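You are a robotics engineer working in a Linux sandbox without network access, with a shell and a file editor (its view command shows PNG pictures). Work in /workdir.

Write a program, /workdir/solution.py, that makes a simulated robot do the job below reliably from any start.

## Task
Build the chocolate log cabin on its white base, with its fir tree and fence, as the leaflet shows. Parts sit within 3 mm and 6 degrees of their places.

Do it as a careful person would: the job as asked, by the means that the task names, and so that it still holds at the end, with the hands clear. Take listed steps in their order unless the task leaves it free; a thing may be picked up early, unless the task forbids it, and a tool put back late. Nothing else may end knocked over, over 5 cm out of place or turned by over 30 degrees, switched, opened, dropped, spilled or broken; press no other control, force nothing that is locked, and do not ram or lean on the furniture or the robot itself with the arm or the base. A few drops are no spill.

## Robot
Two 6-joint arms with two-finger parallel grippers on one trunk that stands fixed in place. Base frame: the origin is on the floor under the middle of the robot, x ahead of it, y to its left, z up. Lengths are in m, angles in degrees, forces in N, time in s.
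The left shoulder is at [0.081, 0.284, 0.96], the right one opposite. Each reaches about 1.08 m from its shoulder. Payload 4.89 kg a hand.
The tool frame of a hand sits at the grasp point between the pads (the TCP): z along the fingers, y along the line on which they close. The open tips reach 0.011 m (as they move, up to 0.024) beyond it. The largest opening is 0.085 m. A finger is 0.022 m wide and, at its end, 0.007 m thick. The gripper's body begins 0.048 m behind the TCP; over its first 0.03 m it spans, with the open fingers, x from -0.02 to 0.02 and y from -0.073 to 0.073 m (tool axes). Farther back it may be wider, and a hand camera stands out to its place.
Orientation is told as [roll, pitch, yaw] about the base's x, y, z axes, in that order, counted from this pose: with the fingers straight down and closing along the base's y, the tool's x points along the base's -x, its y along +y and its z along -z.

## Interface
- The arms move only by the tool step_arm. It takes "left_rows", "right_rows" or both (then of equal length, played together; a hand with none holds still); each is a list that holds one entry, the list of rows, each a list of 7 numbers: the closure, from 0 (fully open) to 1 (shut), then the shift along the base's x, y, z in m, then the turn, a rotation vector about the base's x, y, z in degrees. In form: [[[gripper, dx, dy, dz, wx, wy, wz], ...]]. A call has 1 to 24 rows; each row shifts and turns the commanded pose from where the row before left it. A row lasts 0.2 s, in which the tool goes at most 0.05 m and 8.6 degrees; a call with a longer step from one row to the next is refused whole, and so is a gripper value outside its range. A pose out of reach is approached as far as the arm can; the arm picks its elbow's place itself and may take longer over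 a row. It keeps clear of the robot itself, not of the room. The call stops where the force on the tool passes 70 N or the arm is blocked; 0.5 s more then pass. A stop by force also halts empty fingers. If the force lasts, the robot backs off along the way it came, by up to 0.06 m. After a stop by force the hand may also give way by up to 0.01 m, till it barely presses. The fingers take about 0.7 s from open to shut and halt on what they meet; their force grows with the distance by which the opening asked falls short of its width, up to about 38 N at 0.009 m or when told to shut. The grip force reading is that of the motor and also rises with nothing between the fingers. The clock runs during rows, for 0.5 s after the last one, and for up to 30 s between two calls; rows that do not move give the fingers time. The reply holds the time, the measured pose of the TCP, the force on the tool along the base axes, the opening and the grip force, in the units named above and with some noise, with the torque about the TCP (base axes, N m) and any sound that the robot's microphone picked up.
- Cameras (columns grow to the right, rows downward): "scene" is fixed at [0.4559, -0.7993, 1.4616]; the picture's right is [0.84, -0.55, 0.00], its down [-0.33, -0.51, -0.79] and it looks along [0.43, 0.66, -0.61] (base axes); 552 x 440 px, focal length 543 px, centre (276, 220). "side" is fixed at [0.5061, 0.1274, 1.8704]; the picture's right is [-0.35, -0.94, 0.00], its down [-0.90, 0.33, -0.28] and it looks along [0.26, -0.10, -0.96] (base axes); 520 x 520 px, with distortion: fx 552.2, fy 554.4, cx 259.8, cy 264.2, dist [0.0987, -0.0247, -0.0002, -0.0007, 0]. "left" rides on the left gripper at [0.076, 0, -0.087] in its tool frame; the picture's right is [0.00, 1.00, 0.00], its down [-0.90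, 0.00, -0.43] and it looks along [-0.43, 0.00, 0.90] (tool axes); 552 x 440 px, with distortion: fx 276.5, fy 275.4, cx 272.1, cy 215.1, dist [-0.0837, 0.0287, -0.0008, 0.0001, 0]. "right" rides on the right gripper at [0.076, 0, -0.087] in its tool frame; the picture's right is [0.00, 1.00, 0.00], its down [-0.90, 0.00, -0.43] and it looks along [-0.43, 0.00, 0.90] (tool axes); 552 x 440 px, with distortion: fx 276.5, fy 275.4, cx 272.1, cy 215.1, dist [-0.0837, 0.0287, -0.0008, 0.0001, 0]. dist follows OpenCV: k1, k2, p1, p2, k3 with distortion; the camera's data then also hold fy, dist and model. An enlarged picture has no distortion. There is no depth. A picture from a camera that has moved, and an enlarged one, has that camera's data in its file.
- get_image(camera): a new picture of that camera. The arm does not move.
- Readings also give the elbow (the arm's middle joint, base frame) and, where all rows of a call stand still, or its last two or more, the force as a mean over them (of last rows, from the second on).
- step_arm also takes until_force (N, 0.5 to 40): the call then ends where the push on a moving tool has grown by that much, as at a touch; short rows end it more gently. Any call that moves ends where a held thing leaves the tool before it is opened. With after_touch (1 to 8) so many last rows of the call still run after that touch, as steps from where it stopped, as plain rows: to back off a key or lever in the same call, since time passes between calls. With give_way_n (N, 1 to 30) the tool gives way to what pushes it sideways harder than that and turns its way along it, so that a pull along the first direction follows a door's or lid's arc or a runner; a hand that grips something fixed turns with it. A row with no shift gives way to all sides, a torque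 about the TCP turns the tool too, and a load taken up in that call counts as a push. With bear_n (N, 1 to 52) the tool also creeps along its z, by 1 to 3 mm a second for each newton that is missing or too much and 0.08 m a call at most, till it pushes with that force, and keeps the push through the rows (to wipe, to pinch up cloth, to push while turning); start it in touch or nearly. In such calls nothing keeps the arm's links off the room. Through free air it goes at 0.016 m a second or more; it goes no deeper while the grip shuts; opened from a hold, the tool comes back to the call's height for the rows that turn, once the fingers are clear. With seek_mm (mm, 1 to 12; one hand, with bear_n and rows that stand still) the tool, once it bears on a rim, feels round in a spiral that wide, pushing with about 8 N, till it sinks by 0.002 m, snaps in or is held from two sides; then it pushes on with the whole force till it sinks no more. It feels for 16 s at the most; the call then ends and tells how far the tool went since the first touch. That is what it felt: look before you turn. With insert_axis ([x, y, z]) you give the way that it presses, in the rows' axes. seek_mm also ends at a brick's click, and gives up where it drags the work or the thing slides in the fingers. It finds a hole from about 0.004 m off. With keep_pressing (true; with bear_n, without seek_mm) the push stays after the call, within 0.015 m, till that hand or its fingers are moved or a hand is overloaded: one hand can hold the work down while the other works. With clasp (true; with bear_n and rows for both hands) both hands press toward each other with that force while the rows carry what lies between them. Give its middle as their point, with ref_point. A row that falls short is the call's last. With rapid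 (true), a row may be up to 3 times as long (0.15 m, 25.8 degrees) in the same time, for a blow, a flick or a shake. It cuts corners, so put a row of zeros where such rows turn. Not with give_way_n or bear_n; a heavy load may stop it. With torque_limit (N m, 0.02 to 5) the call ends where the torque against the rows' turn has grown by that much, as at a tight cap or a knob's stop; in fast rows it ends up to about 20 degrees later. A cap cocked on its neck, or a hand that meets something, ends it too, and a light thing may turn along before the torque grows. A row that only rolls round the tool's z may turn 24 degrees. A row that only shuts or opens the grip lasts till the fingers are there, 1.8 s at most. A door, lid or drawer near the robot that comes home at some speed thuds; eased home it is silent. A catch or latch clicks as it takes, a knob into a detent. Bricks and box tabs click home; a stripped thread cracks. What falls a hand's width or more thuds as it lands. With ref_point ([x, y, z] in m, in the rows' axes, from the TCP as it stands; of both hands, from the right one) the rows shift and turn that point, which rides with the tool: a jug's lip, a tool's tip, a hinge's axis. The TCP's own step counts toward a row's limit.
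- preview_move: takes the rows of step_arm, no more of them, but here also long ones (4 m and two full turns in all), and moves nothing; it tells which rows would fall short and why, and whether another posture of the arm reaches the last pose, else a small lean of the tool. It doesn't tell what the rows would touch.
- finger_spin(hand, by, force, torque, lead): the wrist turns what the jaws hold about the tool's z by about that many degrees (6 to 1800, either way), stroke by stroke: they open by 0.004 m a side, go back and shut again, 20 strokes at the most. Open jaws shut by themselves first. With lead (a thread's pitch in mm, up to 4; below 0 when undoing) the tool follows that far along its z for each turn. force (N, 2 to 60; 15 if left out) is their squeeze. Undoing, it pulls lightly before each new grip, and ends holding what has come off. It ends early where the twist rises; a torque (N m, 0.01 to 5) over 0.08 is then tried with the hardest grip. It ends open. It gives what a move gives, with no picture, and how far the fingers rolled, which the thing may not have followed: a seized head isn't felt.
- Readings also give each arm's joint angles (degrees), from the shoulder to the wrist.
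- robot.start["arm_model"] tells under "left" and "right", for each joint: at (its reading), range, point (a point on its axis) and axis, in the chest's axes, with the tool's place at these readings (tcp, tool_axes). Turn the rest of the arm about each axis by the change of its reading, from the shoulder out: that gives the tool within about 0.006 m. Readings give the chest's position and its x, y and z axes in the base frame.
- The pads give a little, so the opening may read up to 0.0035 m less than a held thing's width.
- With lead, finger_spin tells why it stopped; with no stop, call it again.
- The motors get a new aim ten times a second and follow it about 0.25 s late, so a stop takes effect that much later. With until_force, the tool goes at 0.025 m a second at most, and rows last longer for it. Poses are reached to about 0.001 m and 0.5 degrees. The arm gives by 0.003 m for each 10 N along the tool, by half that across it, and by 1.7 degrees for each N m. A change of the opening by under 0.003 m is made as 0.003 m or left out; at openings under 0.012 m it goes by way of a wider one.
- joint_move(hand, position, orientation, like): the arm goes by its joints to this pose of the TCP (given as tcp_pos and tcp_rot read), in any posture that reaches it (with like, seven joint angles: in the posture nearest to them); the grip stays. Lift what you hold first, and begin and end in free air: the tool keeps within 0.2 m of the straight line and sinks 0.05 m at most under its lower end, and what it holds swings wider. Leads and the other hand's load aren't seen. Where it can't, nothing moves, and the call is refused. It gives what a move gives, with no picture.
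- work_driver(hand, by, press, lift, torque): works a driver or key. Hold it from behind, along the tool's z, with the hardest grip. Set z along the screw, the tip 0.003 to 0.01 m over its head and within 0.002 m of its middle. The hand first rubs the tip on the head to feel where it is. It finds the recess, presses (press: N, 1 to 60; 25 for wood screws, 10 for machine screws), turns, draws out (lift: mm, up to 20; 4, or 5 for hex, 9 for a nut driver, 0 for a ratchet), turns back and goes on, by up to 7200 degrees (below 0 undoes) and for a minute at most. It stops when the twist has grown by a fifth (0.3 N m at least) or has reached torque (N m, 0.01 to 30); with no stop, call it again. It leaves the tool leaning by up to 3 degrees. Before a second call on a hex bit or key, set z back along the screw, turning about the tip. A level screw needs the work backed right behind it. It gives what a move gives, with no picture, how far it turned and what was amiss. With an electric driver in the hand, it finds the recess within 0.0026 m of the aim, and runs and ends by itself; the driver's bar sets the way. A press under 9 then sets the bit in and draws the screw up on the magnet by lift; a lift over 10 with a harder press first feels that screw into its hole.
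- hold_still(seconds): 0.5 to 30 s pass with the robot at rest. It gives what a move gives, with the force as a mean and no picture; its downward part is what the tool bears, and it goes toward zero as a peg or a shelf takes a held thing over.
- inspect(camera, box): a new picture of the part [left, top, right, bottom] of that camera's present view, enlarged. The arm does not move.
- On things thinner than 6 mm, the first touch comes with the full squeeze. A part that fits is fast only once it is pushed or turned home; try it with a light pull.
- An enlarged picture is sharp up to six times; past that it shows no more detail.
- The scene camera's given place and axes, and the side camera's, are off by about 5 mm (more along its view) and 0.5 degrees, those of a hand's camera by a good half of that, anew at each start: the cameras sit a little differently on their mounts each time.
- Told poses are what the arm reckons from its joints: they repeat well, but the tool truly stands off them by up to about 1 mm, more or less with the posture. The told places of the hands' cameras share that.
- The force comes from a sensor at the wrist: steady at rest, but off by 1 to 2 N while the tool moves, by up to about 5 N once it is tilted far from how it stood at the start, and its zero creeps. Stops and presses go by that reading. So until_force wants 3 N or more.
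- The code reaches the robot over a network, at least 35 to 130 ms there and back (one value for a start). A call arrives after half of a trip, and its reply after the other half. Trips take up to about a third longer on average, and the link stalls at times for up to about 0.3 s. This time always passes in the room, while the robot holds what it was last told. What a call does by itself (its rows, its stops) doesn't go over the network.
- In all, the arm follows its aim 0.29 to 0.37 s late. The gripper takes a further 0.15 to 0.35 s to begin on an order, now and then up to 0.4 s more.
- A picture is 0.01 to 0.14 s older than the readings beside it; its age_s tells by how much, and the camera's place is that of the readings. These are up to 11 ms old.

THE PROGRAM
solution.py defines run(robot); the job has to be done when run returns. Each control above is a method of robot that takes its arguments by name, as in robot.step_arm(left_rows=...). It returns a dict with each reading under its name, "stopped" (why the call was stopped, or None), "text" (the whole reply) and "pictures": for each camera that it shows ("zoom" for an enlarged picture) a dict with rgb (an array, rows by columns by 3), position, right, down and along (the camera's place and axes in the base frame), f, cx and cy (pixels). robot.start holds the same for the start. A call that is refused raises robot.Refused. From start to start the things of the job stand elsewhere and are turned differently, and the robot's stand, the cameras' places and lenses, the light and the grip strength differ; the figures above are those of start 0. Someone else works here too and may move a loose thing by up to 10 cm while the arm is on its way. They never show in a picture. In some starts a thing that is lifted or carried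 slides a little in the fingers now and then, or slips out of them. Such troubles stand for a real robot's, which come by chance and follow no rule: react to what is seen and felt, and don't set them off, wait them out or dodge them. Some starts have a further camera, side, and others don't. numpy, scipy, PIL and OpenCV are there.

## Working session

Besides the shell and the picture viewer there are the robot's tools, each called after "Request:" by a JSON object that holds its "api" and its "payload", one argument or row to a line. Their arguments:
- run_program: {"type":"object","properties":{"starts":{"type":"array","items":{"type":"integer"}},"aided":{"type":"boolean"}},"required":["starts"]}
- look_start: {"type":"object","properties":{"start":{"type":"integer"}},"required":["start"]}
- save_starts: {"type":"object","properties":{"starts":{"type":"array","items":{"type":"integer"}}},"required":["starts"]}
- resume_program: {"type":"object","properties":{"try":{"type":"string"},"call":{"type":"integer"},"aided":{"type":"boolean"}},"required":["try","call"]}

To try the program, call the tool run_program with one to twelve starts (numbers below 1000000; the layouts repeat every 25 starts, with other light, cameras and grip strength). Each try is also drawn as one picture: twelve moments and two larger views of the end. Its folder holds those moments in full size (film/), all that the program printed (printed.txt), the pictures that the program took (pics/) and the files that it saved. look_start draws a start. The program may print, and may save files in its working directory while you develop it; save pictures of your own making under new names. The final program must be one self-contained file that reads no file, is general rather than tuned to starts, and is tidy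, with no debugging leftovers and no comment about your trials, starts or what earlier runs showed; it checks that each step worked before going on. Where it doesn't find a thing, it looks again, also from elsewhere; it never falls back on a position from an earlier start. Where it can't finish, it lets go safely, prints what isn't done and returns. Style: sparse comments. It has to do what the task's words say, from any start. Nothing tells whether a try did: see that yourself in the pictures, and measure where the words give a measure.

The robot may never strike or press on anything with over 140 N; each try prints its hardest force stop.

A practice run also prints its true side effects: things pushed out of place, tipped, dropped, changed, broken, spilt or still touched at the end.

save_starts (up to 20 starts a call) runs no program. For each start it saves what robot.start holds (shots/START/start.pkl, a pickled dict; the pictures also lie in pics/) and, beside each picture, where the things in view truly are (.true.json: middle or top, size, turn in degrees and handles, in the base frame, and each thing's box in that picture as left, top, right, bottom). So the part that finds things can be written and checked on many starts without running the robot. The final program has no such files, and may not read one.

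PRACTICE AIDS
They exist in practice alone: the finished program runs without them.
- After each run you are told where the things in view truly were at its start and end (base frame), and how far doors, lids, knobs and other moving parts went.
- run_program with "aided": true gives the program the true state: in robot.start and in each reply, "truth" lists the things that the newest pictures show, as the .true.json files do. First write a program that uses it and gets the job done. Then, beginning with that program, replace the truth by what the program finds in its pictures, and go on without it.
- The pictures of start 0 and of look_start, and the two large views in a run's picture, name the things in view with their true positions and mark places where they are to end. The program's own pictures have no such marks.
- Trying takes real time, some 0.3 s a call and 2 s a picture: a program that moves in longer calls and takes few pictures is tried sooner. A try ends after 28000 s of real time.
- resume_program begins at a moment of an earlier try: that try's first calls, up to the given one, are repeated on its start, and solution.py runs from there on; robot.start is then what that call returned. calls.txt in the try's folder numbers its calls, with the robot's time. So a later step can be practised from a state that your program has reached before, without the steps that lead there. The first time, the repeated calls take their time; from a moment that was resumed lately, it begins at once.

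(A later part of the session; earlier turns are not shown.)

```bash
cd /workdir && cat src/e_scene.py
```

```text
# ---------------------------------------------------------------- what is on the table

WORK_AREA = (0.52, -0.85), (1.25, 0.8)
LYING, SEATED, TUMBLED = (6, 6, 0.7, 0.3, 0.3, 6), (2, 2, 1.5, 2, 2, 2), (6, 6, 6, 10, 10, 10)


@dataclasses.dataclass(eq=False)
class Thing:
    kind: Shape
    pose: np.ndarray
    doubtful: bool = False

    def __iter__(self):
        return iter((self.kind, self.pose))

    @property
    def middle(self):
        return apply(self.pose, self.kind.middle)

    @property
    def bottom(self):
        return apply(self.pose, self.kind.corners)[:, 2].min()

    def bounds(self, margin):
        return apply(self.pose, box(*zip(self.kind.low - margin, self.kind.high + margin)))

    def clearance(self, others, limit):
        """The distance to the nearest of the others, up to a limit; negative if one overlaps."""
        middle = self.middle
        for other in others:
            if limit > -4 * MM and np.linalg.norm(other.middle - middle) < self.kind.radius + other.kind.radius + limit:
                between = inv(other.pose) @ self.pose
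                limit = other.kind.nearest(apply(between, self.kind.outline), limit)
                limit = self.kind.nearest(apply(inv(between), other.kind.outline), limit)
        return limit


def dots(x, y, z):
    return np.array(box(x, y, [z]), float) * MM


def dotted_rim(x, y, z):
    return np.vstack([dots(np.linspace(-x, x, 12), (-y, y), z), dots((-x, x), np.linspace(-y, y, 8), z)])


def fixture_probes(shape):
    """Points of the base, the filled rack or the leaflet that look dark, and points that look light."""
    if shape is BASE:
        sills = dots((13, -77), (16, -28, -14, 2, 30, 46, 60), 32)
        return np.vstack([sills, dotted_rim(124, 84, 6)]), np.vstack([dotted_rim(106, 68, SLAB), dotted_rim(140, 100, 0)])
    if shape is RACK:
        return (np.vstack([apply(T, kind.dark_points[::3]) for kind, T in IN_RACK.items()]),
                np.vstack([surroundings(apply(T, kind.corners))[::2] for kind, T in IN_RACK.items()]))
    drawings = dots((35, 50, 123, 138), (-162, -180, -144, -81, 0, 81, 162), 2)
    paper = [dots((-40, -15, 10, 90), np.linspace(-200, 200, 10), 2), dots((45, 133), np.linspace(-283, 283, 8), 2)]
    return apply(turn("y", -60), drawings), apply(turn("y", -60), np.vstack(paper))


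class Scene:
    def __init__(self):
        self.table = TABLE
        self.fixtures, self.loose, self.built = {}, [], {}
        self.ground = np.zeros((0, 2))

    @property
    def base(self):
        return self.fixtures[BASE]

    def place(self, step):
        return self.base.pose @ STEPS[step][1]

    def steps_left(self):
        return [step for step in range(len(STEPS)) if step not in self.built]

    def things(self, *but):
        return [t for t in (*reversed(self.built.values()), *self.loose, *self.fixtures.values()) if t not in but]

    def dark_things(self, *but):
        return [Thing(TRIM, t.pose) if t.kind is BASE else t for t in self.things(*but) if t.kind is not RACK]

    def missing(self):
        kit = collections.Counter(kind for kind, _ in STEPS)
        return kit - collections.Counter(t.kind for t in self.things())

    def note_ground(self):
        """Whatever lies between things that stand on the table is table, too."""
        corners = np.vstack([self.ground] + [apply(T, kind.corners)[:, :2] for kind, T in self.things()])
        self.ground = corners[ConvexHull(corners).vertices]

    def elbow_room(self, arm):
        """How far out to its side an arm may swing: no further than it needs for the things seen there."""
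        return 0.21 + (-arm.side * self.ground[:, 1]).max(initial=abs(arm.shoulder[1]))

    def inland(self, points):
        borders = ConvexHull(self.ground).equations
        return -(points[:, :2] @ borders[:, :2].T + borders[:, 2]).max(1)

    def find_fixture(self, shape, views, area=WORK_AREA):
        darkness, (dark, light) = Darkness(views, area, self.table), fixture_probes(shape)
        level = shift(z=self.table)
        anywhere = np.minimum(darkness.blobs(self.table + dark[0, 2]), 1)
        for T in darkness.matches(apply(level, dark), apply(level, light), anywhere, 3):
            fit = Fit(views, shape, T @ level, LYING, 8 * MM)
            trace("fixture", fit.score, twist(fit.pose) / UNITS)
            if shape is LEAFLET or fit.score > 0.25:
                self.put_fixture(shape, T @ level if shape is LEAFLET else fit.pose)

    def put_fixture(self, shape, T):
        fixture = self.fixtures.setdefault(shape, Thing(shape, T))
        fixture.pose = shift(*T[:3, 3]) @ turn("z", heading(T[:, 0]))
        for step, part in self.built.items():
            part.pose = self.place(step)

    def refit_fixture(self, fixture, views, slack=(1.5, 1.5, 0.4, 0.05, 0.05, 0.5), reach=3 * MM):
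        fit = Fit(views, *fixture, slack, reach, self.things(fixture))
        trace("  fixture", fit.score, fit.count, twist(inv(fixture.pose) @ fit.pose) / UNITS)
        if fit.score > 0.3:
            self.put_fixture(fixture.kind, fit.pose)
        return fit.score > 0.3

    def judge(self, views, kind, guess, slack=LYING, reach=6 * MM, but=None):
        """How well the views bear out a part near a guess (0 to 1), and the part as fitted."""
        others, middle = self.things(but), apply(guess, kind.middle)
        others = [t for t in others if np.linalg.norm(t.middle - middle) < t.kind.radius + 0.15]
        worth = [v.shows(apply(guess, kind.dark_points), others).mean() ** 3 * v.scale(middle) for v in views]
        views = [views[k] for k in np.argsort(worth)[::-1][:3] if worth[k] > 0.3 * max(worth)]
        fit = Fit(views, kind, guess, slack, reach, others)
        if fit.count < 25:
            return 0.0, Thing(kind, guess)
        alone = [Fit([v], kind, fit.pose, (1.5, 1.5, 1, 0.3, 0.3, 0.5), 2.4 * MM, others) for v in views]
        darks = [np.subtract(*contrast(v, kind, f.pose, self.dark_things(but))) for v, f in zip(views, alone)]
        sharp, dark = np.average([[f.score for f in alone], darks], 1, [f.count + 1 for f in alone])
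        self.dbg = sharp, dark
        return (sharp + dark) / 2, Thing(kind, fit.pose, kind is ROOF)

    def sits(self, views, step, part):
        """Whether the views show a part at the place of a step."""
        others, place = self.things(part), self.place(step)
        near, far = (Fit(views, part.kind, place, slack, reach, others)
                     for slack, reach in ((np.divide(SEATED, 4), 2 * MM), (SEATED, 5 * MM)))
        filled = np.mean([contrast(view, part.kind, near.pose)[0] for view in views])
        distance, angle = part.kind.miss(far.pose if far.score > near.score + 0.05 else near.pose, place)
        trace("  sits", step, np.array([near.score, far.score, filled, distance / MM, angle]), near.count, twist(inv(place) @ far.pose) / UNITS)
        return near.score > 0.25 and filled > 0.7 and distance < 2.6 * MM and angle < 5

    def find_parts(self, views, area=WORK_AREA, fallen=()):
        """Adds those of the missing parts that the views show; the `fallen` kinds may lie any way."""
        if RACK in self.fixtures:
            self.accept([self.judge(views, kind, self.fixtures[RACK].pose @ T)
                         for kind, T in IN_RACK.items() if self.missing()[kind]], 0.52)
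        for least in 0.62, 0.54, 0.46:
            if self.missing():
                for part in self.accept([self.judge(views, *g) for g in self.guesses(views, area, fallen)], least):
                    part.doubtful |= part.kind in fallen

    def guesses(self, views, area, fallen):
        darkness = Darkness(views, area, self.table, self.dark_things())
        blobs = darkness.blobs(self.table + 7 * MM)
        for kind in self.missing():
            for rest in kind.rests if kind in fallen else kind.rests[:1]:
                rest = raised(rest, self.table)
                dark, around = apply(rest, kind.dark_points), surroundings(apply(rest, kind.corners))
                for T in darkness.matches(dark, around, blobs, 6, 2, kind.period(rest)):
                    if Thing(kind, T @ rest).clearance(self.things(), MM) > -4 * MM:
                        yield kind, T @ rest, LYING
            if kind in fallen and area is not WORK_AREA:
                unlike = []
                for T in darkness.tumbled(darkness.evidence(self.things()), kind.dark_points, 120):
                    if len(unlike) < 16 and all(np.dot(kind.miss(T, other), (3 / MM, 1)) > 25 for other in unlike):
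                        unlike.append(T)
                        yield kind, T, TUMBLED

    def accept(self, found, least):
        count = len(self.loose)
        for merit, thing in sorted(found, key=lambda entry: 0.02 * (lean(entry[1].pose) > 10) - entry[0]):
            if merit > least and self.missing()[thing.kind] and thing.clearance(self.things(), MM) > -2.5 * MM:
                self.loose.append(thing)
                trace("found", thing.kind.name, merit, thing.middle / MM, heading(thing.pose[:, 0]), thing.pose[2, :3])
        return self.loose[count:]

    def revise(self, views, area, fallen):
        """Brings what the views show up to date."""
        def showing(thing):
            return [view for view in views if view.shows(apply(thing.pose, thing.kind.corners)).mean() > 0.85]

        for fixture in self.fixtures.values():
            if fixture.kind is not LEAFLET and showing(fixture) and not self.refit_fixture(fixture, views, LYING, 6 * MM):
                self.find_fixture(fixture.kind, views)
        for part in list(filter(showing, self.loose)):
            merit, seen = self.judge(views, *part, but=part)
            if merit > 0.5:
                part.pose = seen.pose
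            else:
                trace("  gone", part.kind.name, merit, part.middle / MM)
                self.loose.remove(part)
        for step in self.steps_left()[:1]:
            part = Thing(STEPS[step][0], self.place(step))
            if self.missing()[part.kind] and len(showing(part)) > 2 and self.sits(showing(part), step, part):
                self.built[step] = part
        if RACK not in self.fixtures:
            self.find_fixture(RACK, views)
        self.find_parts(views, area, fallen)
        for step, part in sorted(self.built.items(), reverse=True):
            pinned = part.kind is not ROOF and Thing(part.kind, raised(part.pose, 4 * MM)).clearance(
                [self.built[later] for later in self.built if later > step], MM) < -MM
            if area is not WORK_AREA and not pinned and len(showing(part)) > 2 and not self.sits(showing(part), step, part):
                fallen.add(self.built.pop(step).kind)
                self.accept([self.judge(views, *part, TUMBLED)], 0.55)
                self.find_parts(views, area, fallen)
        self.note_ground()

    def room(self, arm, T, opening, limit, but=None, also=()):
        """The distance of the hand and its forearm from the table and the things on it, up to a limit."""
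        hand, others = Thing(gripper_shape(round(opening))[0], T), [*also, *self.things(but), arm.keep_out]
        limit = hand.clearance(others, min(limit, apply(T, hand.kind.corners)[:, 2].min() - self.table + 3 * MM))
        if limit > 0:
            links = arm.joints(arm.posture(T))[1]
            limit = min(limit, links[:, 2].min() - self.table - LINK_RADIUS,
                        self.elbow_room(arm) + (arm.side * links[:, 1]).min() - LINK_RADIUS)
            for kind, pose in others:
                limit = kind.nearest(apply(inv(pose), links), limit + LINK_RADIUS) - LINK_RADIUS
        return limit

    def route(self, arm, goal, margin=0.016):
        """A way to the goal that passes just high enough over everything."""
        def clear(T):
            if arm.load:
                load = Thing(arm.load.kind, T @ arm.load.pose)
                if load.clearance(self.things(), min(margin, load.bottom - self.table)) < 0.9 * margin:
                    return False
            return self.room(arm, T, arm.opening, margin) > 0.9 * margin

        for level in min(arm.aim[2, 3], goal[2, 3]) + np.arange(0, 0.26, 0.02):
            up, down = (arm.column(T, max(level - T[2, 3], 0)) for T in (arm.aim, goal))
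            across = arm.between(up[-1], down[-1])
            if all(map(clear, up[-1:] + across)):
                return up[1:] + up[1:][-1:] + across + down[1:][-1:] + down[-2::-1]
        return None

    def viewpoints(self, arm, point, distance, count):
        """Up to `count` unlike poses in which the hand's camera looks down on a point."""
        toward = shift(*point) @ turn("z", heading(point - arm.shoulder))
        poses = [arm.facing(toward @ turn("y", -tilt) @ turn("x", aside) @ turn("z", yaw), distance)
                 for tilt in (0, 15, 30, 45) for aside in (0, -20, 20) for yaw in (0, -40, 40, -80, 80, -120, 120)]
        poses = [T for T in poses if arm.spare_reach(T) > 0.01 and T[2, 3] > self.table + 0.11
                 and self.room(arm, T, FULL_OPENING, 0.03) > 0.025]
        chosen = poses[:1]
        while len(chosen) < min(count, len(poses)):
            chosen.append(max(poses, key=lambda T: min(np.dot(gap(T, C), (400, 1)) for C in chosen)))
        return sorted(chosen, key=lambda T: arm.posture(T)[5] * -np.sign(arm.posture(arm.aim)[5]))
```

```bash
cd /workdir && cat src/f_plan.py
```

```text
# ---------------------------------------------------------------- grasps and moves

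PAD_WIDTH, PAD_LENGTH = 22.0, 37.0
PICK_GAP, RELEASE_GAP, SQUEEZE = 12.0, 8.0, 7.0
LEAST_ROOM, GOOD_ROOM = 1.3 * MM, 4 * MM
SKEWS = -55, -44, -33, -22, -11, 11, 22, 33, 44, 55


class Grasps:
    """Every way to pinch a kind of part: the TCP's pose on it, the width, the spot pinched and a cost."""

    def __init__(self, kind):
        found = []
        ticks = np.arange(-round(kind.radius / MM) - 8, kind.radius / MM + 8)
        for axes, width, on_corners in kind.grips:
            origin = shift(*kind.middle) @ axes
            sheet = dots(ticks, ticks, 0)[:, [0, 2, 1]]
            inside = [kind.distance(apply(origin @ at(y=side * y), sheet)) < 0.01 * MM
                      for y in (width / 2 - (2.5 if on_corners else 0.3), width / 2 + 0.7) for side in (-1, 1)]
            face, bulge = sheet[inside[0] & inside[1]], sheet[inside[2] | inside[3]]
            for pitch in range(0, 360, 9):
                tool = turn("y", pitch) @ DOWN
                tips, spots, costs = self.patches(face @ tool[:3, ::2] / MM, bulge @ tool[:3, ::2] / MM, kind.radius / MM / 15)
                spots = apply(origin @ tool, np.insert(spots, 1, 0, axis=1) * MM)
                costs = costs + (np.linalg.norm((spots - kind.centre)[:, :2], axis=1) / (12 * MM)) ** 2 + 10 * on_corners
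                for spin in (0, 180):
                    poses = np.tile(origin @ tool @ turn("z", spin), (len(tips), 1, 1))
                    poses[:, :3, 3] = apply(origin @ tool, np.insert(tips - [0, tip_reach(width)], 1, 0, axis=1) * MM)
                    found.append((poses, np.full(len(tips), float(width)), spots, costs, np.full(len(tips), len(found))))
        self.poses, self.widths, self.spots, self.costs, self.ways = map(np.concatenate, zip(*found))

    @staticmethod
    def patches(face, bulge, step):
        """Places of the pad's tip on a face (mm, across and along the finger), the patches' middles and costs."""
        across, along = np.arange(-15, 16) * step, np.arange(face[:, 1].min(), face[:, 1].max() + 16, 1.25)

        def covered(points, margin, weights=1.0):
            wide = abs(points[:, 0] - across[:, None]) < PAD_WIDTH / 2 + margin
            long = abs(along[:, None] - PAD_LENGTH / 2 - points[:, 1]) < PAD_LENGTH / 2 + margin
            return ((wide * weights) @ long.T).ravel()

        area = covered(face, 0) + 1e-9
        tips = np.array(list(itertools.product(across, along)))
        spots = np.column_stack([covered(face, 0, w) / area for w in face.T])
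        spread = np.sqrt(np.maximum(covered(face, 0, (face ** 2).sum(1)) / area - (spots ** 2).sum(1), 1e-3))
        aside, depth = abs(tips - spots).T
        costs = 40 / spread + 300 / area + 12 / (1 + np.clip(np.minimum(PAD_WIDTH / 2 - aside, depth), 0, None))
        keep = (area > 15) & (depth < 16) & (covered(bulge, 2) == 0)
        return tips[keep], spots[keep], costs[keep]


grasps_of = functools.cache(Grasps)


@dataclasses.dataclass
class Move:
    """One carry: a part, the grasp on it and where it goes.

    `skew` is how far the shutting fingers turn it, `early` how far above its goal they let go.
    """
    arm: Kinematics
    part: Thing
    grasp: int
    skew: float
    goal: np.ndarray
    cost: float
    early: float = 0.0


def pick_opening(width, skew):
    return min((width + 36 * abs(np.sin(skew * DEG))) / np.cos(skew * DEG) + PICK_GAP, FULL_OPENING)


class Holds:
    """The grasps by which an arm can take a part from a pose, or leave it there."""

    def __init__(self, scene, arm, part, pose, taking, skew=0, early=0.0, among=None):
        self.scene, self.arm, self.part, self.taking, self.skew, self.early = scene, arm, part, taking, skew, early
        self.pose = raised(pose, early)
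        self.grasps = grasps_of(part.kind)
        which = np.flatnonzero(self.grasps.poses[:, :3, 2] @ pose[2, :3] < -0.55) if among is None else among
        self.costs = np.full(len(self.grasps.costs), np.inf)
        floor = Thing(part.kind, pose).bottom
        lift = TRUNK * MM if taking else part.kind.entry - early
        self.costs[which] = (strain(arm, self.tools(which), lift, self.grasps.widths[which], floor)
                             + abs(skew) / 2 + early / (1.5 * MM))
        self.crowding = functools.cache(self.crowding)

    def tools(self, which):
        tools, spots = self.pose @ self.grasps.poses[which], apply(self.pose, self.grasps.spots[which])
        tools[..., :3, 3] -= spots
        tools = turn("z", self.skew) @ tools
        tools[..., :3, 3] += spots
        return tools

    def crowding(self, k):
        """A cost for how near the hand comes to things on its way down and up; infinite if it is too near."""
        scene, arm, kind, T, width = self.scene, self.arm, self.part.kind, self.tools(k), self.grasps.widths[k]
        opening = pick_opening(width, self.skew) if self.taking else width + RELEASE_GAP
        itself, others = Thing(kind, self.pose), scene.things(self.part)
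        spot = apply(self.pose, self.grasps.spots[k])

        def distances():
            yield scene.room(arm, T, opening, GOOD_ROOM, self.part, [itself])
            yield scene.room(arm, T, width, GOOD_ROOM, self.part)
            for share in np.linspace(0, 1, abs(self.skew) // 8 + 1)[1:]:
                yield Thing(kind, swivel(self.pose, spot, share * self.skew)).clearance(others, GOOD_ROOM)
            for height in 0.012, 0.025, 0.045, 0.07, 0.1:
                above = arm.drawn_in(raised(T, height))
                yield scene.room(arm, above, opening, GOOD_ROOM, self.part, [itself])
                if gap(above, raised(T, height))[0] > MM / 2:
                    yield Thing(kind, above @ inv(self.grasps.poses[k])).clearance(others, GOOD_ROOM)

        room = GOOD_ROOM
        for distance in distances():
            room = min(room, distance)
            if room < LEAST_ROOM:
                return np.inf
        return 0.6 * ((GOOD_ROOM - room) / MM) ** 2

    def sifted(self, costs):
        """The grasps by rising cost, less those that plainly put a finger into something."""
        order, middle = ranked(costs), apply(self.pose, self.part.kind.middle)
        near = [t for t in self.scene.things(self.part) if np.linalg.norm(t.middle - middle) < t.kind.radius + 0.08]
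        for first in range(0, len(order), 500):
            which = order[first:first + 500]
            tools = self.tools(which)
            points = np.array([finger_points(width) for width in self.grasps.widths[which]])
            for kind, pose in near:
                local = inv(pose) @ tools
                local = points @ local[:, :3, :3].transpose(0, 2, 1) + local[:, None, :3, 3]
                hits = ((local > kind.low - MM) & (local < kind.high + MM)).all(2)
                hits[hits] = kind.distance(local[hits]) < MM
                which, tools, points = (column[~hits.any(1)] for column in (which, tools, points))
            yield from which

    def assorted(self):
        """The best grasp that has room for each way of turning the hand, and their costs."""
        costs, chosen = self.costs + self.grasps.costs, []
        for way in np.unique(self.grasps.ways[costs < np.inf]):
            tried = itertools.islice(self.sifted(np.where(self.grasps.ways == way, costs, np.inf)), 150)
            chosen += itertools.islice((k for k in tried if self.crowding(k) < np.inf), 1)
        return [(costs[k] + self.crowding(k), k) for k in chosen]


@functools.cache
def finger_points(width):
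    a, t = width / 2 + RELEASE_GAP / 2, tip_reach(width)
    half = (box((-11, -4, 4, 11), [width / 2], [t]) + box((-11, 11), [a + 7], (t, t - 12, t - 24))
            + box((-14, 0, 14), [a + 31], [t - 44]) + box((-14, 14), [a + 7], [t - 38]))
    return np.vstack([half, np.multiply(half, [1, -1, 1])]) * MM


def strain(arm, tools, lift, widths, floor):
    """A cost for poses of the TCP: infinite where the arm can't lift a part from there or a finger passes below it."""
    spare = np.minimum(arm.spare_reach(tools), arm.spare_reach(raised(tools, lift + 8 * MM))) / MM
    sideways, rolled, down = np.moveaxis(tools[..., 2, :3], -1, 0)
    sag = 4 + (PAD_WIDTH / 2 - 4) * abs(sideways) + ((widths + PICK_GAP) / 2 + 7) * abs(rolled) - (tip_reach(widths) - 4) * down
    tilt = np.arccos(np.clip(-down, -1, 1)) / DEG
    cost = (tilt / 25) ** 2 + 40 * abs(rolled) + 12 / np.maximum(spare, 1)
    return np.where((spare > 3) & (tilt < 57) & (tools[..., 2, 3] - sag * MM > floor + LEAST_ROOM), cost, np.inf)


def ranked(costs):
    finite = np.flatnonzero(costs < np.inf)
    return finite[np.argsort(costs[finite])]


def best_move(takes, leaves):
    """The cheapest carry from one of the first holds to one of the second, or None."""
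    best, bound = None, np.inf
    pairs = [(t.grasps.costs + t.costs + l.costs, t, l) for t in takes for l in leaves if t.arm is l.arm]
    for costs, take, leave in sorted(pairs, key=lambda pair: pair[0].min()):
        for k in itertools.islice(leave.sifted(np.where(costs < bound, costs, np.inf)), 2500):
            if costs[k] > bound - 0.3:
                break
            cost = costs[k] + leave.crowding(k)
            if cost < bound and cost + take.crowding(k) < bound:
                bound = cost + take.crowding(k)
                best = Move(take.arm, take.part, k, take.skew, raised(leave.pose, -leave.early), bound, leave.early)
    return best


def bare_spots(scene, part):
    """Spots of the table where a part could wait, with costs."""
    spots = np.array(box(*(np.arange(*ends, 0.025) for ends in zip(*WORK_AREA)), [scene.table]))
    room = np.min([kind.distance(apply(inv(T), spots + 5 * MM * UP)) for kind, T in scene.things(part)], axis=0)
    room = np.minimum(room, scene.inland(spots) + 0.01)
    return spots[room > 0.028], 0.25 / np.minimum(room[room > 0.028], 0.09)


def props(scene, kind):
    """Poses in which a fixture keeps a part of this kind from falling over."""
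    if kind in IN_RACK and RACK in scene.fixtures:
        return [scene.fixtures[RACK].pose @ IN_RACK[kind]]
    return [scene.base.pose @ T for T in PROPPED if kind is GABLE]


def steady_rests(part):
    """The ways a part may be left on the table: as it lies, upright, or on its end."""
    kind = part.kind
    return [rest for rest in kind.rests
            if abs(rest[2, :3] @ part.pose[2, :3]) > 0.97 and (kind not in IN_RACK or lean(rest) > 80)
            or kind not in IN_RACK and max(rest[2, 2], abs(rest[2, 0])) > 0.99]


def best_detour(scene, firsts, seconds):
    """The carry by one of the first grasps to the resting place that best suits one of the second ones.

    Both are lists of (cost, holds, grasp).
    """
    part = firsts[0][1].part
    kind, grasps = part.kind, grasps_of(part.kind)
    spots, costs = bare_spots(scene, part)
    symmetries = kind.symmetries if lean(part.pose) > 10 or part.pose[2, 2] < 0 else kind.symmetries[:1]
    turns = [turn("z", yaw) @ rest @ S for rest in steady_rests(part) for S in symmetries for yaw in range(0, 360, 20)]
    propped = [T @ S for T in props(scene, kind) for S in kind.symmetries]
    poses = np.array(propped + [shift(*spot) @ T for spot in spots for T in turns]).reshape(-1, 4, 4)
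    costs = np.r_[np.full(len(propped), 3), np.repeat(costs, len(turns))] + 11 * (1 - abs(poses[:, 2, 2]))
    legs = [np.array([cost + strain(holds.arm, poses @ grasps.poses[k], TRUNK * MM, grasps.widths[k], scene.table)
                      for cost, holds, k in options]) for options in (firsts, seconds)]
    costs += legs[0].min(0) / 2 + legs[1].min(0)
    for n in ranked(costs)[:3000]:
        waiting = Thing(kind, poses[n])
        others = scene.things(part, *[scene.base, scene.fixtures.get(RACK)] * (n < len(propped)))
        if waiting.clearance(others, 0.02) < 0.016 or scene.inland(waiting.bounds(0)).min() < -0.01:
            continue
        found = [next(((holds, k) for _, holds, k in (options[j] for j in ranked(leg[:, n])[:4])
                       if Holds(scene, holds.arm, part, poses[n], True, among=[k]).crowding(k) < np.inf), None)
                 for options, leg in zip((firsts, seconds), legs)]
        if all(found):
            return Move(found[0][0].arm, part, found[0][1], found[0][0].skew, poses[n], costs[n])
    return None


def options(holds, count):
    """The cheapest grasps of the holds, no two alike."""
    best = {}
    for option in sorted(((cost, h, k) for h in holds for cost, k in h.assorted()), key=lambda option: option[0]):
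        _, h, k = option
        best.setdefault((h.arm, h.part, h.grasps.ways[k]), option)
    return list(best.values())[:count]


def carry_toward(scene, arms, parts, goals, detour_cost, glide=0.0):
    """The first of one or two carries that bring one of the parts to one of the goals, or None."""
    kind = parts[0].kind
    leaves = [Holds(scene, arm, parts[0], goal @ S, False, early=early)
              for arm in arms for goal in goals for S in kind.symmetries for early in {0, glide / 2, glide}]
    takes = [Holds(scene, arm, part, part.pose, True) for arm in arms for part in parts]
    direct = best_move(takes, leaves)
    if direct and direct.cost < grasps_of(kind).costs.min() + detour_cost:
        return direct
    seconds = options(leaves, 30 if all(lean(part.pose) < 10 for part in parts) else 150)
    if not seconds or direct and direct.cost < seconds[0][0] + detour_cost:
        return direct
    takes += [Holds(scene, t.arm, t.part, t.pose, True, skew) for t in takes for skew in SKEWS
              if t.part.clearance(scene.things(t.part), 3 * MM) > 2 * MM]
    firsts = options(sorted(takes, key=lambda t: (t.costs + t.grasps.costs).min())[:8], 30)
    for part in dict.fromkeys(take.part for _, take, _ in firsts):
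        detour = best_detour(scene, [first for first in firsts if first[1].part is part], seconds)
        if detour:
            return detour
    return direct


def plan(scene, arms, parts, place, detour_cost):
    """The next carry that brings one of the parts toward the place, if need be by righting it first; or None."""
    kind = parts[0].kind
    move = carry_toward(scene, arms, parts, [place], detour_cost, kind.glide)
    fallen = [part for part in parts if lean(part.pose) > 10 or part.pose[2, 2] < 0]
    if not move and fallen and kind not in IN_RACK:
        spots, costs = bare_spots(scene, fallen[0])
        spot = spots[np.argmin(costs + 8 * np.linalg.norm(spots - [0.6, 0, TABLE], axis=1))]
        move = carry_toward(scene, arms, fallen, [shift(*spot) @ turn("z", yaw) @ kind.rests[0] for yaw in (0, 90)], 99)
    if not move and fallen:
        move = carry_toward(scene, arms, fallen, props(scene, kind)[::2], 99)
    return move


def can_finish(scene, arms):
    """Whether each place is in reach of an arm that could bring its part there."""
    future = Scene()
    future.table, future.fixtures, future.ground = scene.table, scene.fixtures, scene.ground
    for step, (kind, _) in enumerate(STEPS):
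        part = Thing(kind, scene.place(step))
        bearers = [nearest_arm(arms, T[:3, 3]) for T in props(scene, kind) if kind in IN_RACK] or arms
        leaves = (Holds(future, arm, part, part.pose @ S, False, early=kind.glide)
                  for arm in bearers for S in kind.symmetries)
        if not any(best_move([holds], [holds]) for holds in leaves):
            return False
        future.built[step] = part
    return True


def nearest_arm(arms, spot):
    return min(arms, key=lambda arm: np.linalg.norm(spot - arm.shoulder))
```

```bash
cd /workdir && cat src/g_build.py
```

```text
# ---------------------------------------------------------------- the job

TILES = {"right": [(0.72, -0.58), (0.97, -0.58), (0.97, -0.3), (0.97, -0.03), (0.72, -0.03), (0.72, -0.3)],
         "left": [(0.72, 0.5), (0.99, 0.5), (0.99, 0.24), (0.72, 0.24)]}
HOVER, DRAG = 0.06, 0.04
IN_FINGERS = 4, 0.2, 4, 0.4, 6, 0.3
NUDGES = (0, 0), (0, 0), (1, 1), (-1, -1), (1, -1), (-1, 1)
MOST_TRIES = 14


class GiveUp(Exception):
    pass


class Setback(Exception):
    """Things aren't as believed around the spot that this carries."""


class Builder:
    def __init__(self, robot):
        self.arms = [Arm(robot, name) for name in HANDS]
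        self.scene = Scene()
        self.fallen, self.dragged = set(), set()

    # moving about

    def travel(self, arm, goal):
        parked = [gap(other.aim, other.home)[0] < 0.01 or self.go(other, other.home)
                  for other in self.arms if other is not arm]
        return all(parked) and self.go(arm, goal)

    def go(self, arm, goal):
        for _ in range(2):
            way = self.scene.route(arm, goal) or self.scene.route(arm, goal, 2 * MM)
            if way and self.carry(arm, way):
                return True
            trace("  NOT ARRIVED", bool(way), twist(inv(goal) @ arm.pose) / UNITS, arm.force)
            self.lift(arm, 0.02)
        return False

    def carry(self, arm, poses, **options):
        """Follows the poses and makes sure that what the hand held is still in it."""
        arrived = arm.follow(poses, **options)
        if arm.load and not arm.pinches(arm.load_width):
            lost, arm.load = arm.held, None
            self.fallen.add(lost.kind)
            trace("  SLIPPED", lost.middle / MM, arm.opening, arm.grip_force)
            raise Setback(lost.middle)
        return arrived

    def lift(self, arm, height):
        self.carry(arm, arm.column(arm.aim, height)[1:], pace=0.008 if arm.load else 0.015)

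    # looking

    def sweep(self):
        views = []
        for arm in self.arms:
            for x, y in TILES[arm.name]:
                slant = turn("y", -18 * (x > 0.9)) @ turn("x", -15 * arm.side * (abs(y) > 0.4))
                points = np.array(box(span(x, 0.38), span(y, 0.42), [TABLE]))
                views += [(arm, view) for view in self.look(arm, [arm.facing(shift(x, y, TABLE) @ slant, 0.42)], points)]
        return views

    def look(self, arm, poses, points):
        views = []
        for T in poses:
            if self.travel(arm, T):
                if arm.closure and not arm.load:
                    arm.open_to(FULL_OPENING)
                views.append(arm.picture(points))
        return views

    def look_around(self, points, distance, count, arm=None):
        arm = arm or nearest_arm(self.arms, points.mean(0))
        return self.look(arm, self.scene.viewpoints(arm, points.mean(0), distance, count), points)

    def calibrate(self, arm):
        base = self.scene.base
        base_views, finger_views = self.look_around(base.bounds(0.015), 0.29, 7, arm), []
        if not self.travel(arm, arm.facing(shift(0.8, arm.shoulder[1], TABLE), 0.36)):
            return False
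        for opening in 85, 42:
            arm.open_to(opening)
            view = arm.picture(Thing(pad_shape(opening), arm.pose).bounds(5 * MM))
            view.blockers = []
            finger_views.append((view, arm.pose, arm.opening))
        pose = arm.calibrate(base_views, base.pose, finger_views)
        if pose is not None:
            base.pose, self.scene.table = pose, pose[2, 3]
        return pose is not None

    def survey(self):
        scene, waiting = self.scene, self.arms[::-1]
        for _ in range(4):
            seen = self.sweep()
            views = [view for _, view in seen]
            for shape in BASE, LEAFLET:
                scene.find_fixture(shape, views)
            while BASE in scene.fixtures and waiting and self.calibrate(waiting[0]):
                waiting.pop(0)
            if not waiting:
                for arm, view in seen:
                    view.pose = view.told @ arm.mount
                scene.find_fixture(RACK, views)
                scene.find_parts(views)
                scene.note_ground()
                return
        raise GiveUp("the base was not found")

    def review(self, spot):
        """Looks at the surroundings of a spot, and over the whole table if a part is still missing."""
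        for arm in self.arms:
            if arm.aim[2, 3] < TABLE + 0.2:
                self.lift(arm, 0.04)
        low, high = spot[:2] - 0.15, spot[:2] + 0.15
        views = self.look_around(np.array(box(*zip(low, high), [TABLE + 0.04])), 0.32, 5)
        self.scene.revise(views, (low - 0.03, high + 0.03), self.fallen)
        if self.scene.missing():
            self.search()

    def search(self):
        trace("SEARCH", [kind.name for kind in self.scene.missing()])
        self.scene.revise([view for _, view in self.sweep()], WORK_AREA, self.fallen)
        self.fallen |= set(self.scene.missing())

    def study(self, part):
        """Settles from close by which way a part lies."""
        views = self.look_around(part.bounds(0.02), 0.27, 3)
        slack = TUMBLED if part.kind in self.fallen else LYING
        found = [self.scene.judge(views, part.kind, T, slack, 4 * MM, part)
                 for T in (part.pose, *part.kind.doubles(part.pose))]
        merit, seen = max(found, key=lambda entry: entry[0])
        trace("  study", part.kind.name, np.array([f[0] * 100 for f in found]), seen.middle / MM, seen.pose[2, :3])
        if merit < 0.45:
            self.scene.loose.remove(part)
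            raise Setback(part.middle)
        part.pose, part.doubtful = seen.pose, False

    # taking and leaving

    def refit(self, arm, part, reach):
        merit, seen = self.scene.judge([arm.picture(part.bounds(0.015))], *part, reach=reach, but=part)
        trace("  refit", merit, np.array(self.scene.dbg), twist(inv(part.pose) @ seen.pose) / UNITS)
        if merit > 0.38:
            part.pose = seen.pose
        return merit > 0.38

    def grip(self, move, sighted=True):
        """Shuts the fingers on the part of a move; returns its pose in the hand."""
        arm, part, grasps = move.arm, move.part, grasps_of(move.part.kind)
        grasp, width = grasps.poses[move.grasp], grasps.widths[move.grasp]

        def tool():
            return swivel(part.pose @ grasp, apply(part.pose, grasps.spots[move.grasp]), move.skew)

        if not self.travel(arm, arm.column(tool(), HOVER)[-1]):
            raise Setback(part.middle)
        arm.open_to(pick_opening(width, move.skew))
        if sighted and not self.refit(arm, part, 6 * MM):
            raise Setback(part.middle)
        arm.follow(arm.column(tool(), HOVER)[::-1], pace=0.02, until_force=5)
        trace("  down", twist(inv(tool()) @ arm.pose) / UNITS, arm.force)
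        if gap(arm.pose, tool())[0] > 3 * MM:
            raise Setback(part.middle)
        if sighted:
            self.refit(arm, part, 3 * MM)
        arm.settle(tool(), 0.6 * MM)
        arm.open_to(width - SQUEEZE)
        off = twist(inv(grasp) @ inv(part.pose) @ arm.pose) * [1, 0, 1, 0, 1, 0] * (move.skew == 0)
        trace("  shut", arm.opening - width, arm.grip_force, arm.force, off / UNITS)
        if not arm.pinches(width):
            arm.open_to(pick_opening(width, move.skew))
            raise Setback(part.middle)
        return inv(grasp @ motion(off))

    def take(self, move):
        arm = move.arm
        arm.load = Thing(move.part.kind, self.grip(move))
        arm.load_width = arm.opening
        self.scene.loose.remove(move.part)
        self.lift(arm, 0.025)
        self.check_load(arm)

    def check_load(self, arm):
        """Finds how the part sits in the fingers now."""
        view, pads = arm.picture(arm.held.bounds(0.012)), at(z=15)
        view.blockers.pop()
        fits = [Fit([view], *arm.held, IN_FINGERS, reach, about=arm.pose @ pads,
                    start=arm.pose @ pads @ turn("y", pitch) @ inv(pads) @ arm.load.pose)
                for pitch, reach in ((0, 2 * MM), (0, 7 * MM), (-8, 6 * MM), (8, 6 * MM))]
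        fit = max(fits, key=lambda fit: fit.score + 0.03 * (fit is fits[0]))
        trace("  load", np.array([f.score for f in fits]), fit.count, twist(inv(arm.pose @ pads) @ fit.pose @ inv(arm.load.pose) @ pads) / UNITS, arm.opening, arm.grip_force)
        if fit.score > 0.2:
            arm.load.pose = inv(arm.pose) @ fit.pose
        view.blockers.append(arm.held)
        return view

    def lower(self, arm, goal, early):
        """Lowers the held part onto its goal; returns how far above that it came to rest."""
        tool, free = goal @ inv(arm.load.pose), arm.force[2]
        trace("  above", twist(inv(goal) @ arm.held.pose) / UNITS, arm.force)
        self.carry(arm, [raised(tool, early or -2.5 * MM)], pace=0.003, until_force=4 + 2 * (arm.load.kind in IN_RACK))
        trace("  touch", twist(inv(goal) @ arm.held.pose) / UNITS, arm.force)
        height = arm.pose[2, 3] - tool[2, 3]
        if arm.force[2] - free > 3:
            arm.follow([raised(arm.pose, 0.8 * MM)])
        return height

    def let_go(self, arm):
        arm.open_to(arm.opening + RELEASE_GAP)
        arm.load = None
        self.lift(arm, HOVER)

    def deliver(self, move):
        """Leaves the held part at the goal of a move; False, and still holding it, if it wouldn't go there."""
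        arm, scene, kind = move.arm, self.scene, move.part.kind
        step = next((s for s in scene.steps_left() if STEPS[s][0] is kind and kind.miss(move.goal, scene.place(s))[0] < MM), None)
        touched = [t for t in scene.fixtures.values() if Thing(kind, move.goal).clearance([t], 0.01) < 3 * MM]
        fixture = next(iter(touched), None) if step is None else scene.base
        local, entry = inv(fixture.pose) @ move.goal if fixture else None, TRUNK * MM if step is None else kind.entry

        def goal():
            return fixture.pose @ local if fixture else move.goal

        def above(height):
            return arm.drawn_in(raised(goal() @ inv(arm.load.pose), entry + height))

        for nudge in NUDGES:
            if not self.travel(arm, above(0.02)):
                return False
            views = [self.check_load(arm)]
            if fixture and not scene.refit_fixture(fixture, views + [arm.picture(fixture.bounds(5 * MM))]):
                scene.find_fixture(fixture.kind, self.look_around(fixture.bounds(0.1), 0.42, 3, arm))
                continue
            if not arm.settle(at(*nudge) @ above(2 * MM)):
                self.lift(arm, 0.02)
                continue
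            height = self.lower(arm, at(*nudge) @ goal(), move.early)
            if height < (kind.glide + 2 * MM if fixture else 6 * MM):
                part = Thing(kind, goal(), lean(goal()) > 10)
                self.let_go(arm)
                if step is None:
                    scene.loose.append(part)
                else:
                    self.check_seat(arm, step)
                return True
            self.lift(arm, 0.02 + entry - height)
        return False

    def check_seat(self, arm, step):
        scene = self.scene
        part = scene.built[step] = Thing(STEPS[step][0], scene.place(step))
        views = [arm.picture(part.bounds(0.012)), arm.picture(scene.base.bounds(5 * MM))]
        if not (scene.refit_fixture(scene.base, views) and scene.sits(views[:1], step, part)):
            raise Setback(part.middle)

    def put_aside(self, move):
        holds = Holds(self.scene, move.arm, move.part, move.part.pose, False, among=[move.grasp])
        aside = best_detour(self.scene, *[[(0, holds, move.grasp)]] * 2)
        back = dataclasses.replace(move, goal=move.part.pose, early=0.0)
        if not (aside and self.deliver(aside) or self.deliver(back)):
            raise GiveUp("the %s could not be put down" % move.part.kind.name)

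    def draw_nearer(self, fixture, handle):
        """Slides a fixture a little toward the arm that works at the rack; False if that can't be done."""
        scene = self.scene
        arm = nearest_arm(self.arms, scene.fixtures.get(RACK, fixture).middle)
        others = [t for t in scene.things(fixture) if t.clearance([fixture], 0.01) > MM]
        ways = [turn("z", heading(arm.shoulder - fixture.middle) + yaw)[:3, 0] * length
                for length in (DRAG, 0.7 * DRAG, 0.4 * DRAG) for yaw in (0, -20, 20, -40, 40)]
        ways = [way for way in ways if Thing(fixture.kind, shift(*way) @ fixture.pose).clearance(others, 0.02) > 0.012]
        around = scene if handle in scene.loose else Scene()
        holds = [Holds(around, arm, handle, handle.pose, True) for arm in self.arms]
        move = best_move(holds, holds)
        if fixture in self.dragged or not ways or not move:
            return False
        self.grip(move, sighted=handle in scene.loose)
        self.dragged.add(fixture)
        move.arm.follow([shift(*ways[0]) @ move.arm.aim], pace=0.004, until_force=30)
        trace("DRAGGED", ways[0] / MM, move.arm.force)
        move.arm.follow([move.arm.pose])
        self.let_go(move.arm)
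        self.review(fixture.middle)
        return True

    # the whole

    def advance(self, step, tries):
        scene, kind = self.scene, STEPS[step][0]
        if not scene.built and not can_finish(scene, self.arms):
            sill = Thing(SHORT_LOG, scene.base.pose @ at(CABIN[0] + HALF_LONG, CABIN[1], SLAB, 90) @ SHORT_LOG.rests[0])
            self.draw_nearer(scene.base, sill)
        parts = [part for part in scene.loose if part.kind is kind]
        if not parts:
            if tries > 4:
                raise GiveUp("no %s was found" % kind.name)
            raise Setback(scene.base.middle)
        in_the_way = [part for part in parts if part.clearance([scene.base, *scene.built.values()], 0.01) < 3 * MM]
        for part in parts:
            if part.doubtful:
                self.study(part)
        move = (in_the_way and plan(scene, self.arms, in_the_way, scene.place(step), 11 * tries)
                or plan(scene, self.arms, parts, scene.place(step), 11 * tries))
        if not move:
            fences = [part for part in scene.loose if part.kind is FENCE and kind in IN_RACK]
            if not (fences and RACK in scene.fixtures and self.draw_nearer(scene.fixtures[RACK], fences[0])):
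                raise GiveUp("no arm can bring the %s to its place" % kind.name)
            return
        trace("MOVE", step, kind.name, move.arm.name, move.cost, move.skew, move.early / MM, move.part.middle / MM, "to", move.goal[:3, 3] / MM, move.goal[2, :3], lean(move.goal @ grasps_of(kind).poses[move.grasp]), grasps_of(kind).widths[move.grasp])
        self.take(move)
        if not self.deliver(move):
            self.put_aside(move)
            raise Setback(move.goal[:3, 3])

    def build(self):
        scene, tries = self.scene, collections.Counter()
        self.survey()
        while scene.steps_left():
            step = scene.steps_left()[0]
            tries[step] += 1
            if tries[step] > MOST_TRIES:
                raise GiveUp("the %s would not go to its place" % STEPS[step][0].name)
            try:
                self.advance(step, tries[step])
            except Setback as setback:
                trace("SETBACK", setback.args[0] / MM)
                self.review(*setback.args)
            if not scene.steps_left():
                self.review(scene.base.middle)

    def withdraw(self):
        for arm in sorted(self.arms, key=lambda arm: arm.load is None):
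            if arm.load:
                arm.follow([raised(arm.aim, self.scene.table - arm.held.bottom)], pace=0.005, until_force=4)
                self.let_go(arm)
            self.go(arm, arm.home)


def run(robot):
    builder = Builder(robot)
    try:
        builder.build()
    except (GiveUp, robot.Refused) as reason:
        left = collections.Counter(STEPS[step][0].name for step in builder.scene.steps_left())
        print("Not finished: %s. Not in place: %s." % (reason, ", ".join("%d x %s" % item[::-1] for item in left.items())))
    builder.withdraw()
```

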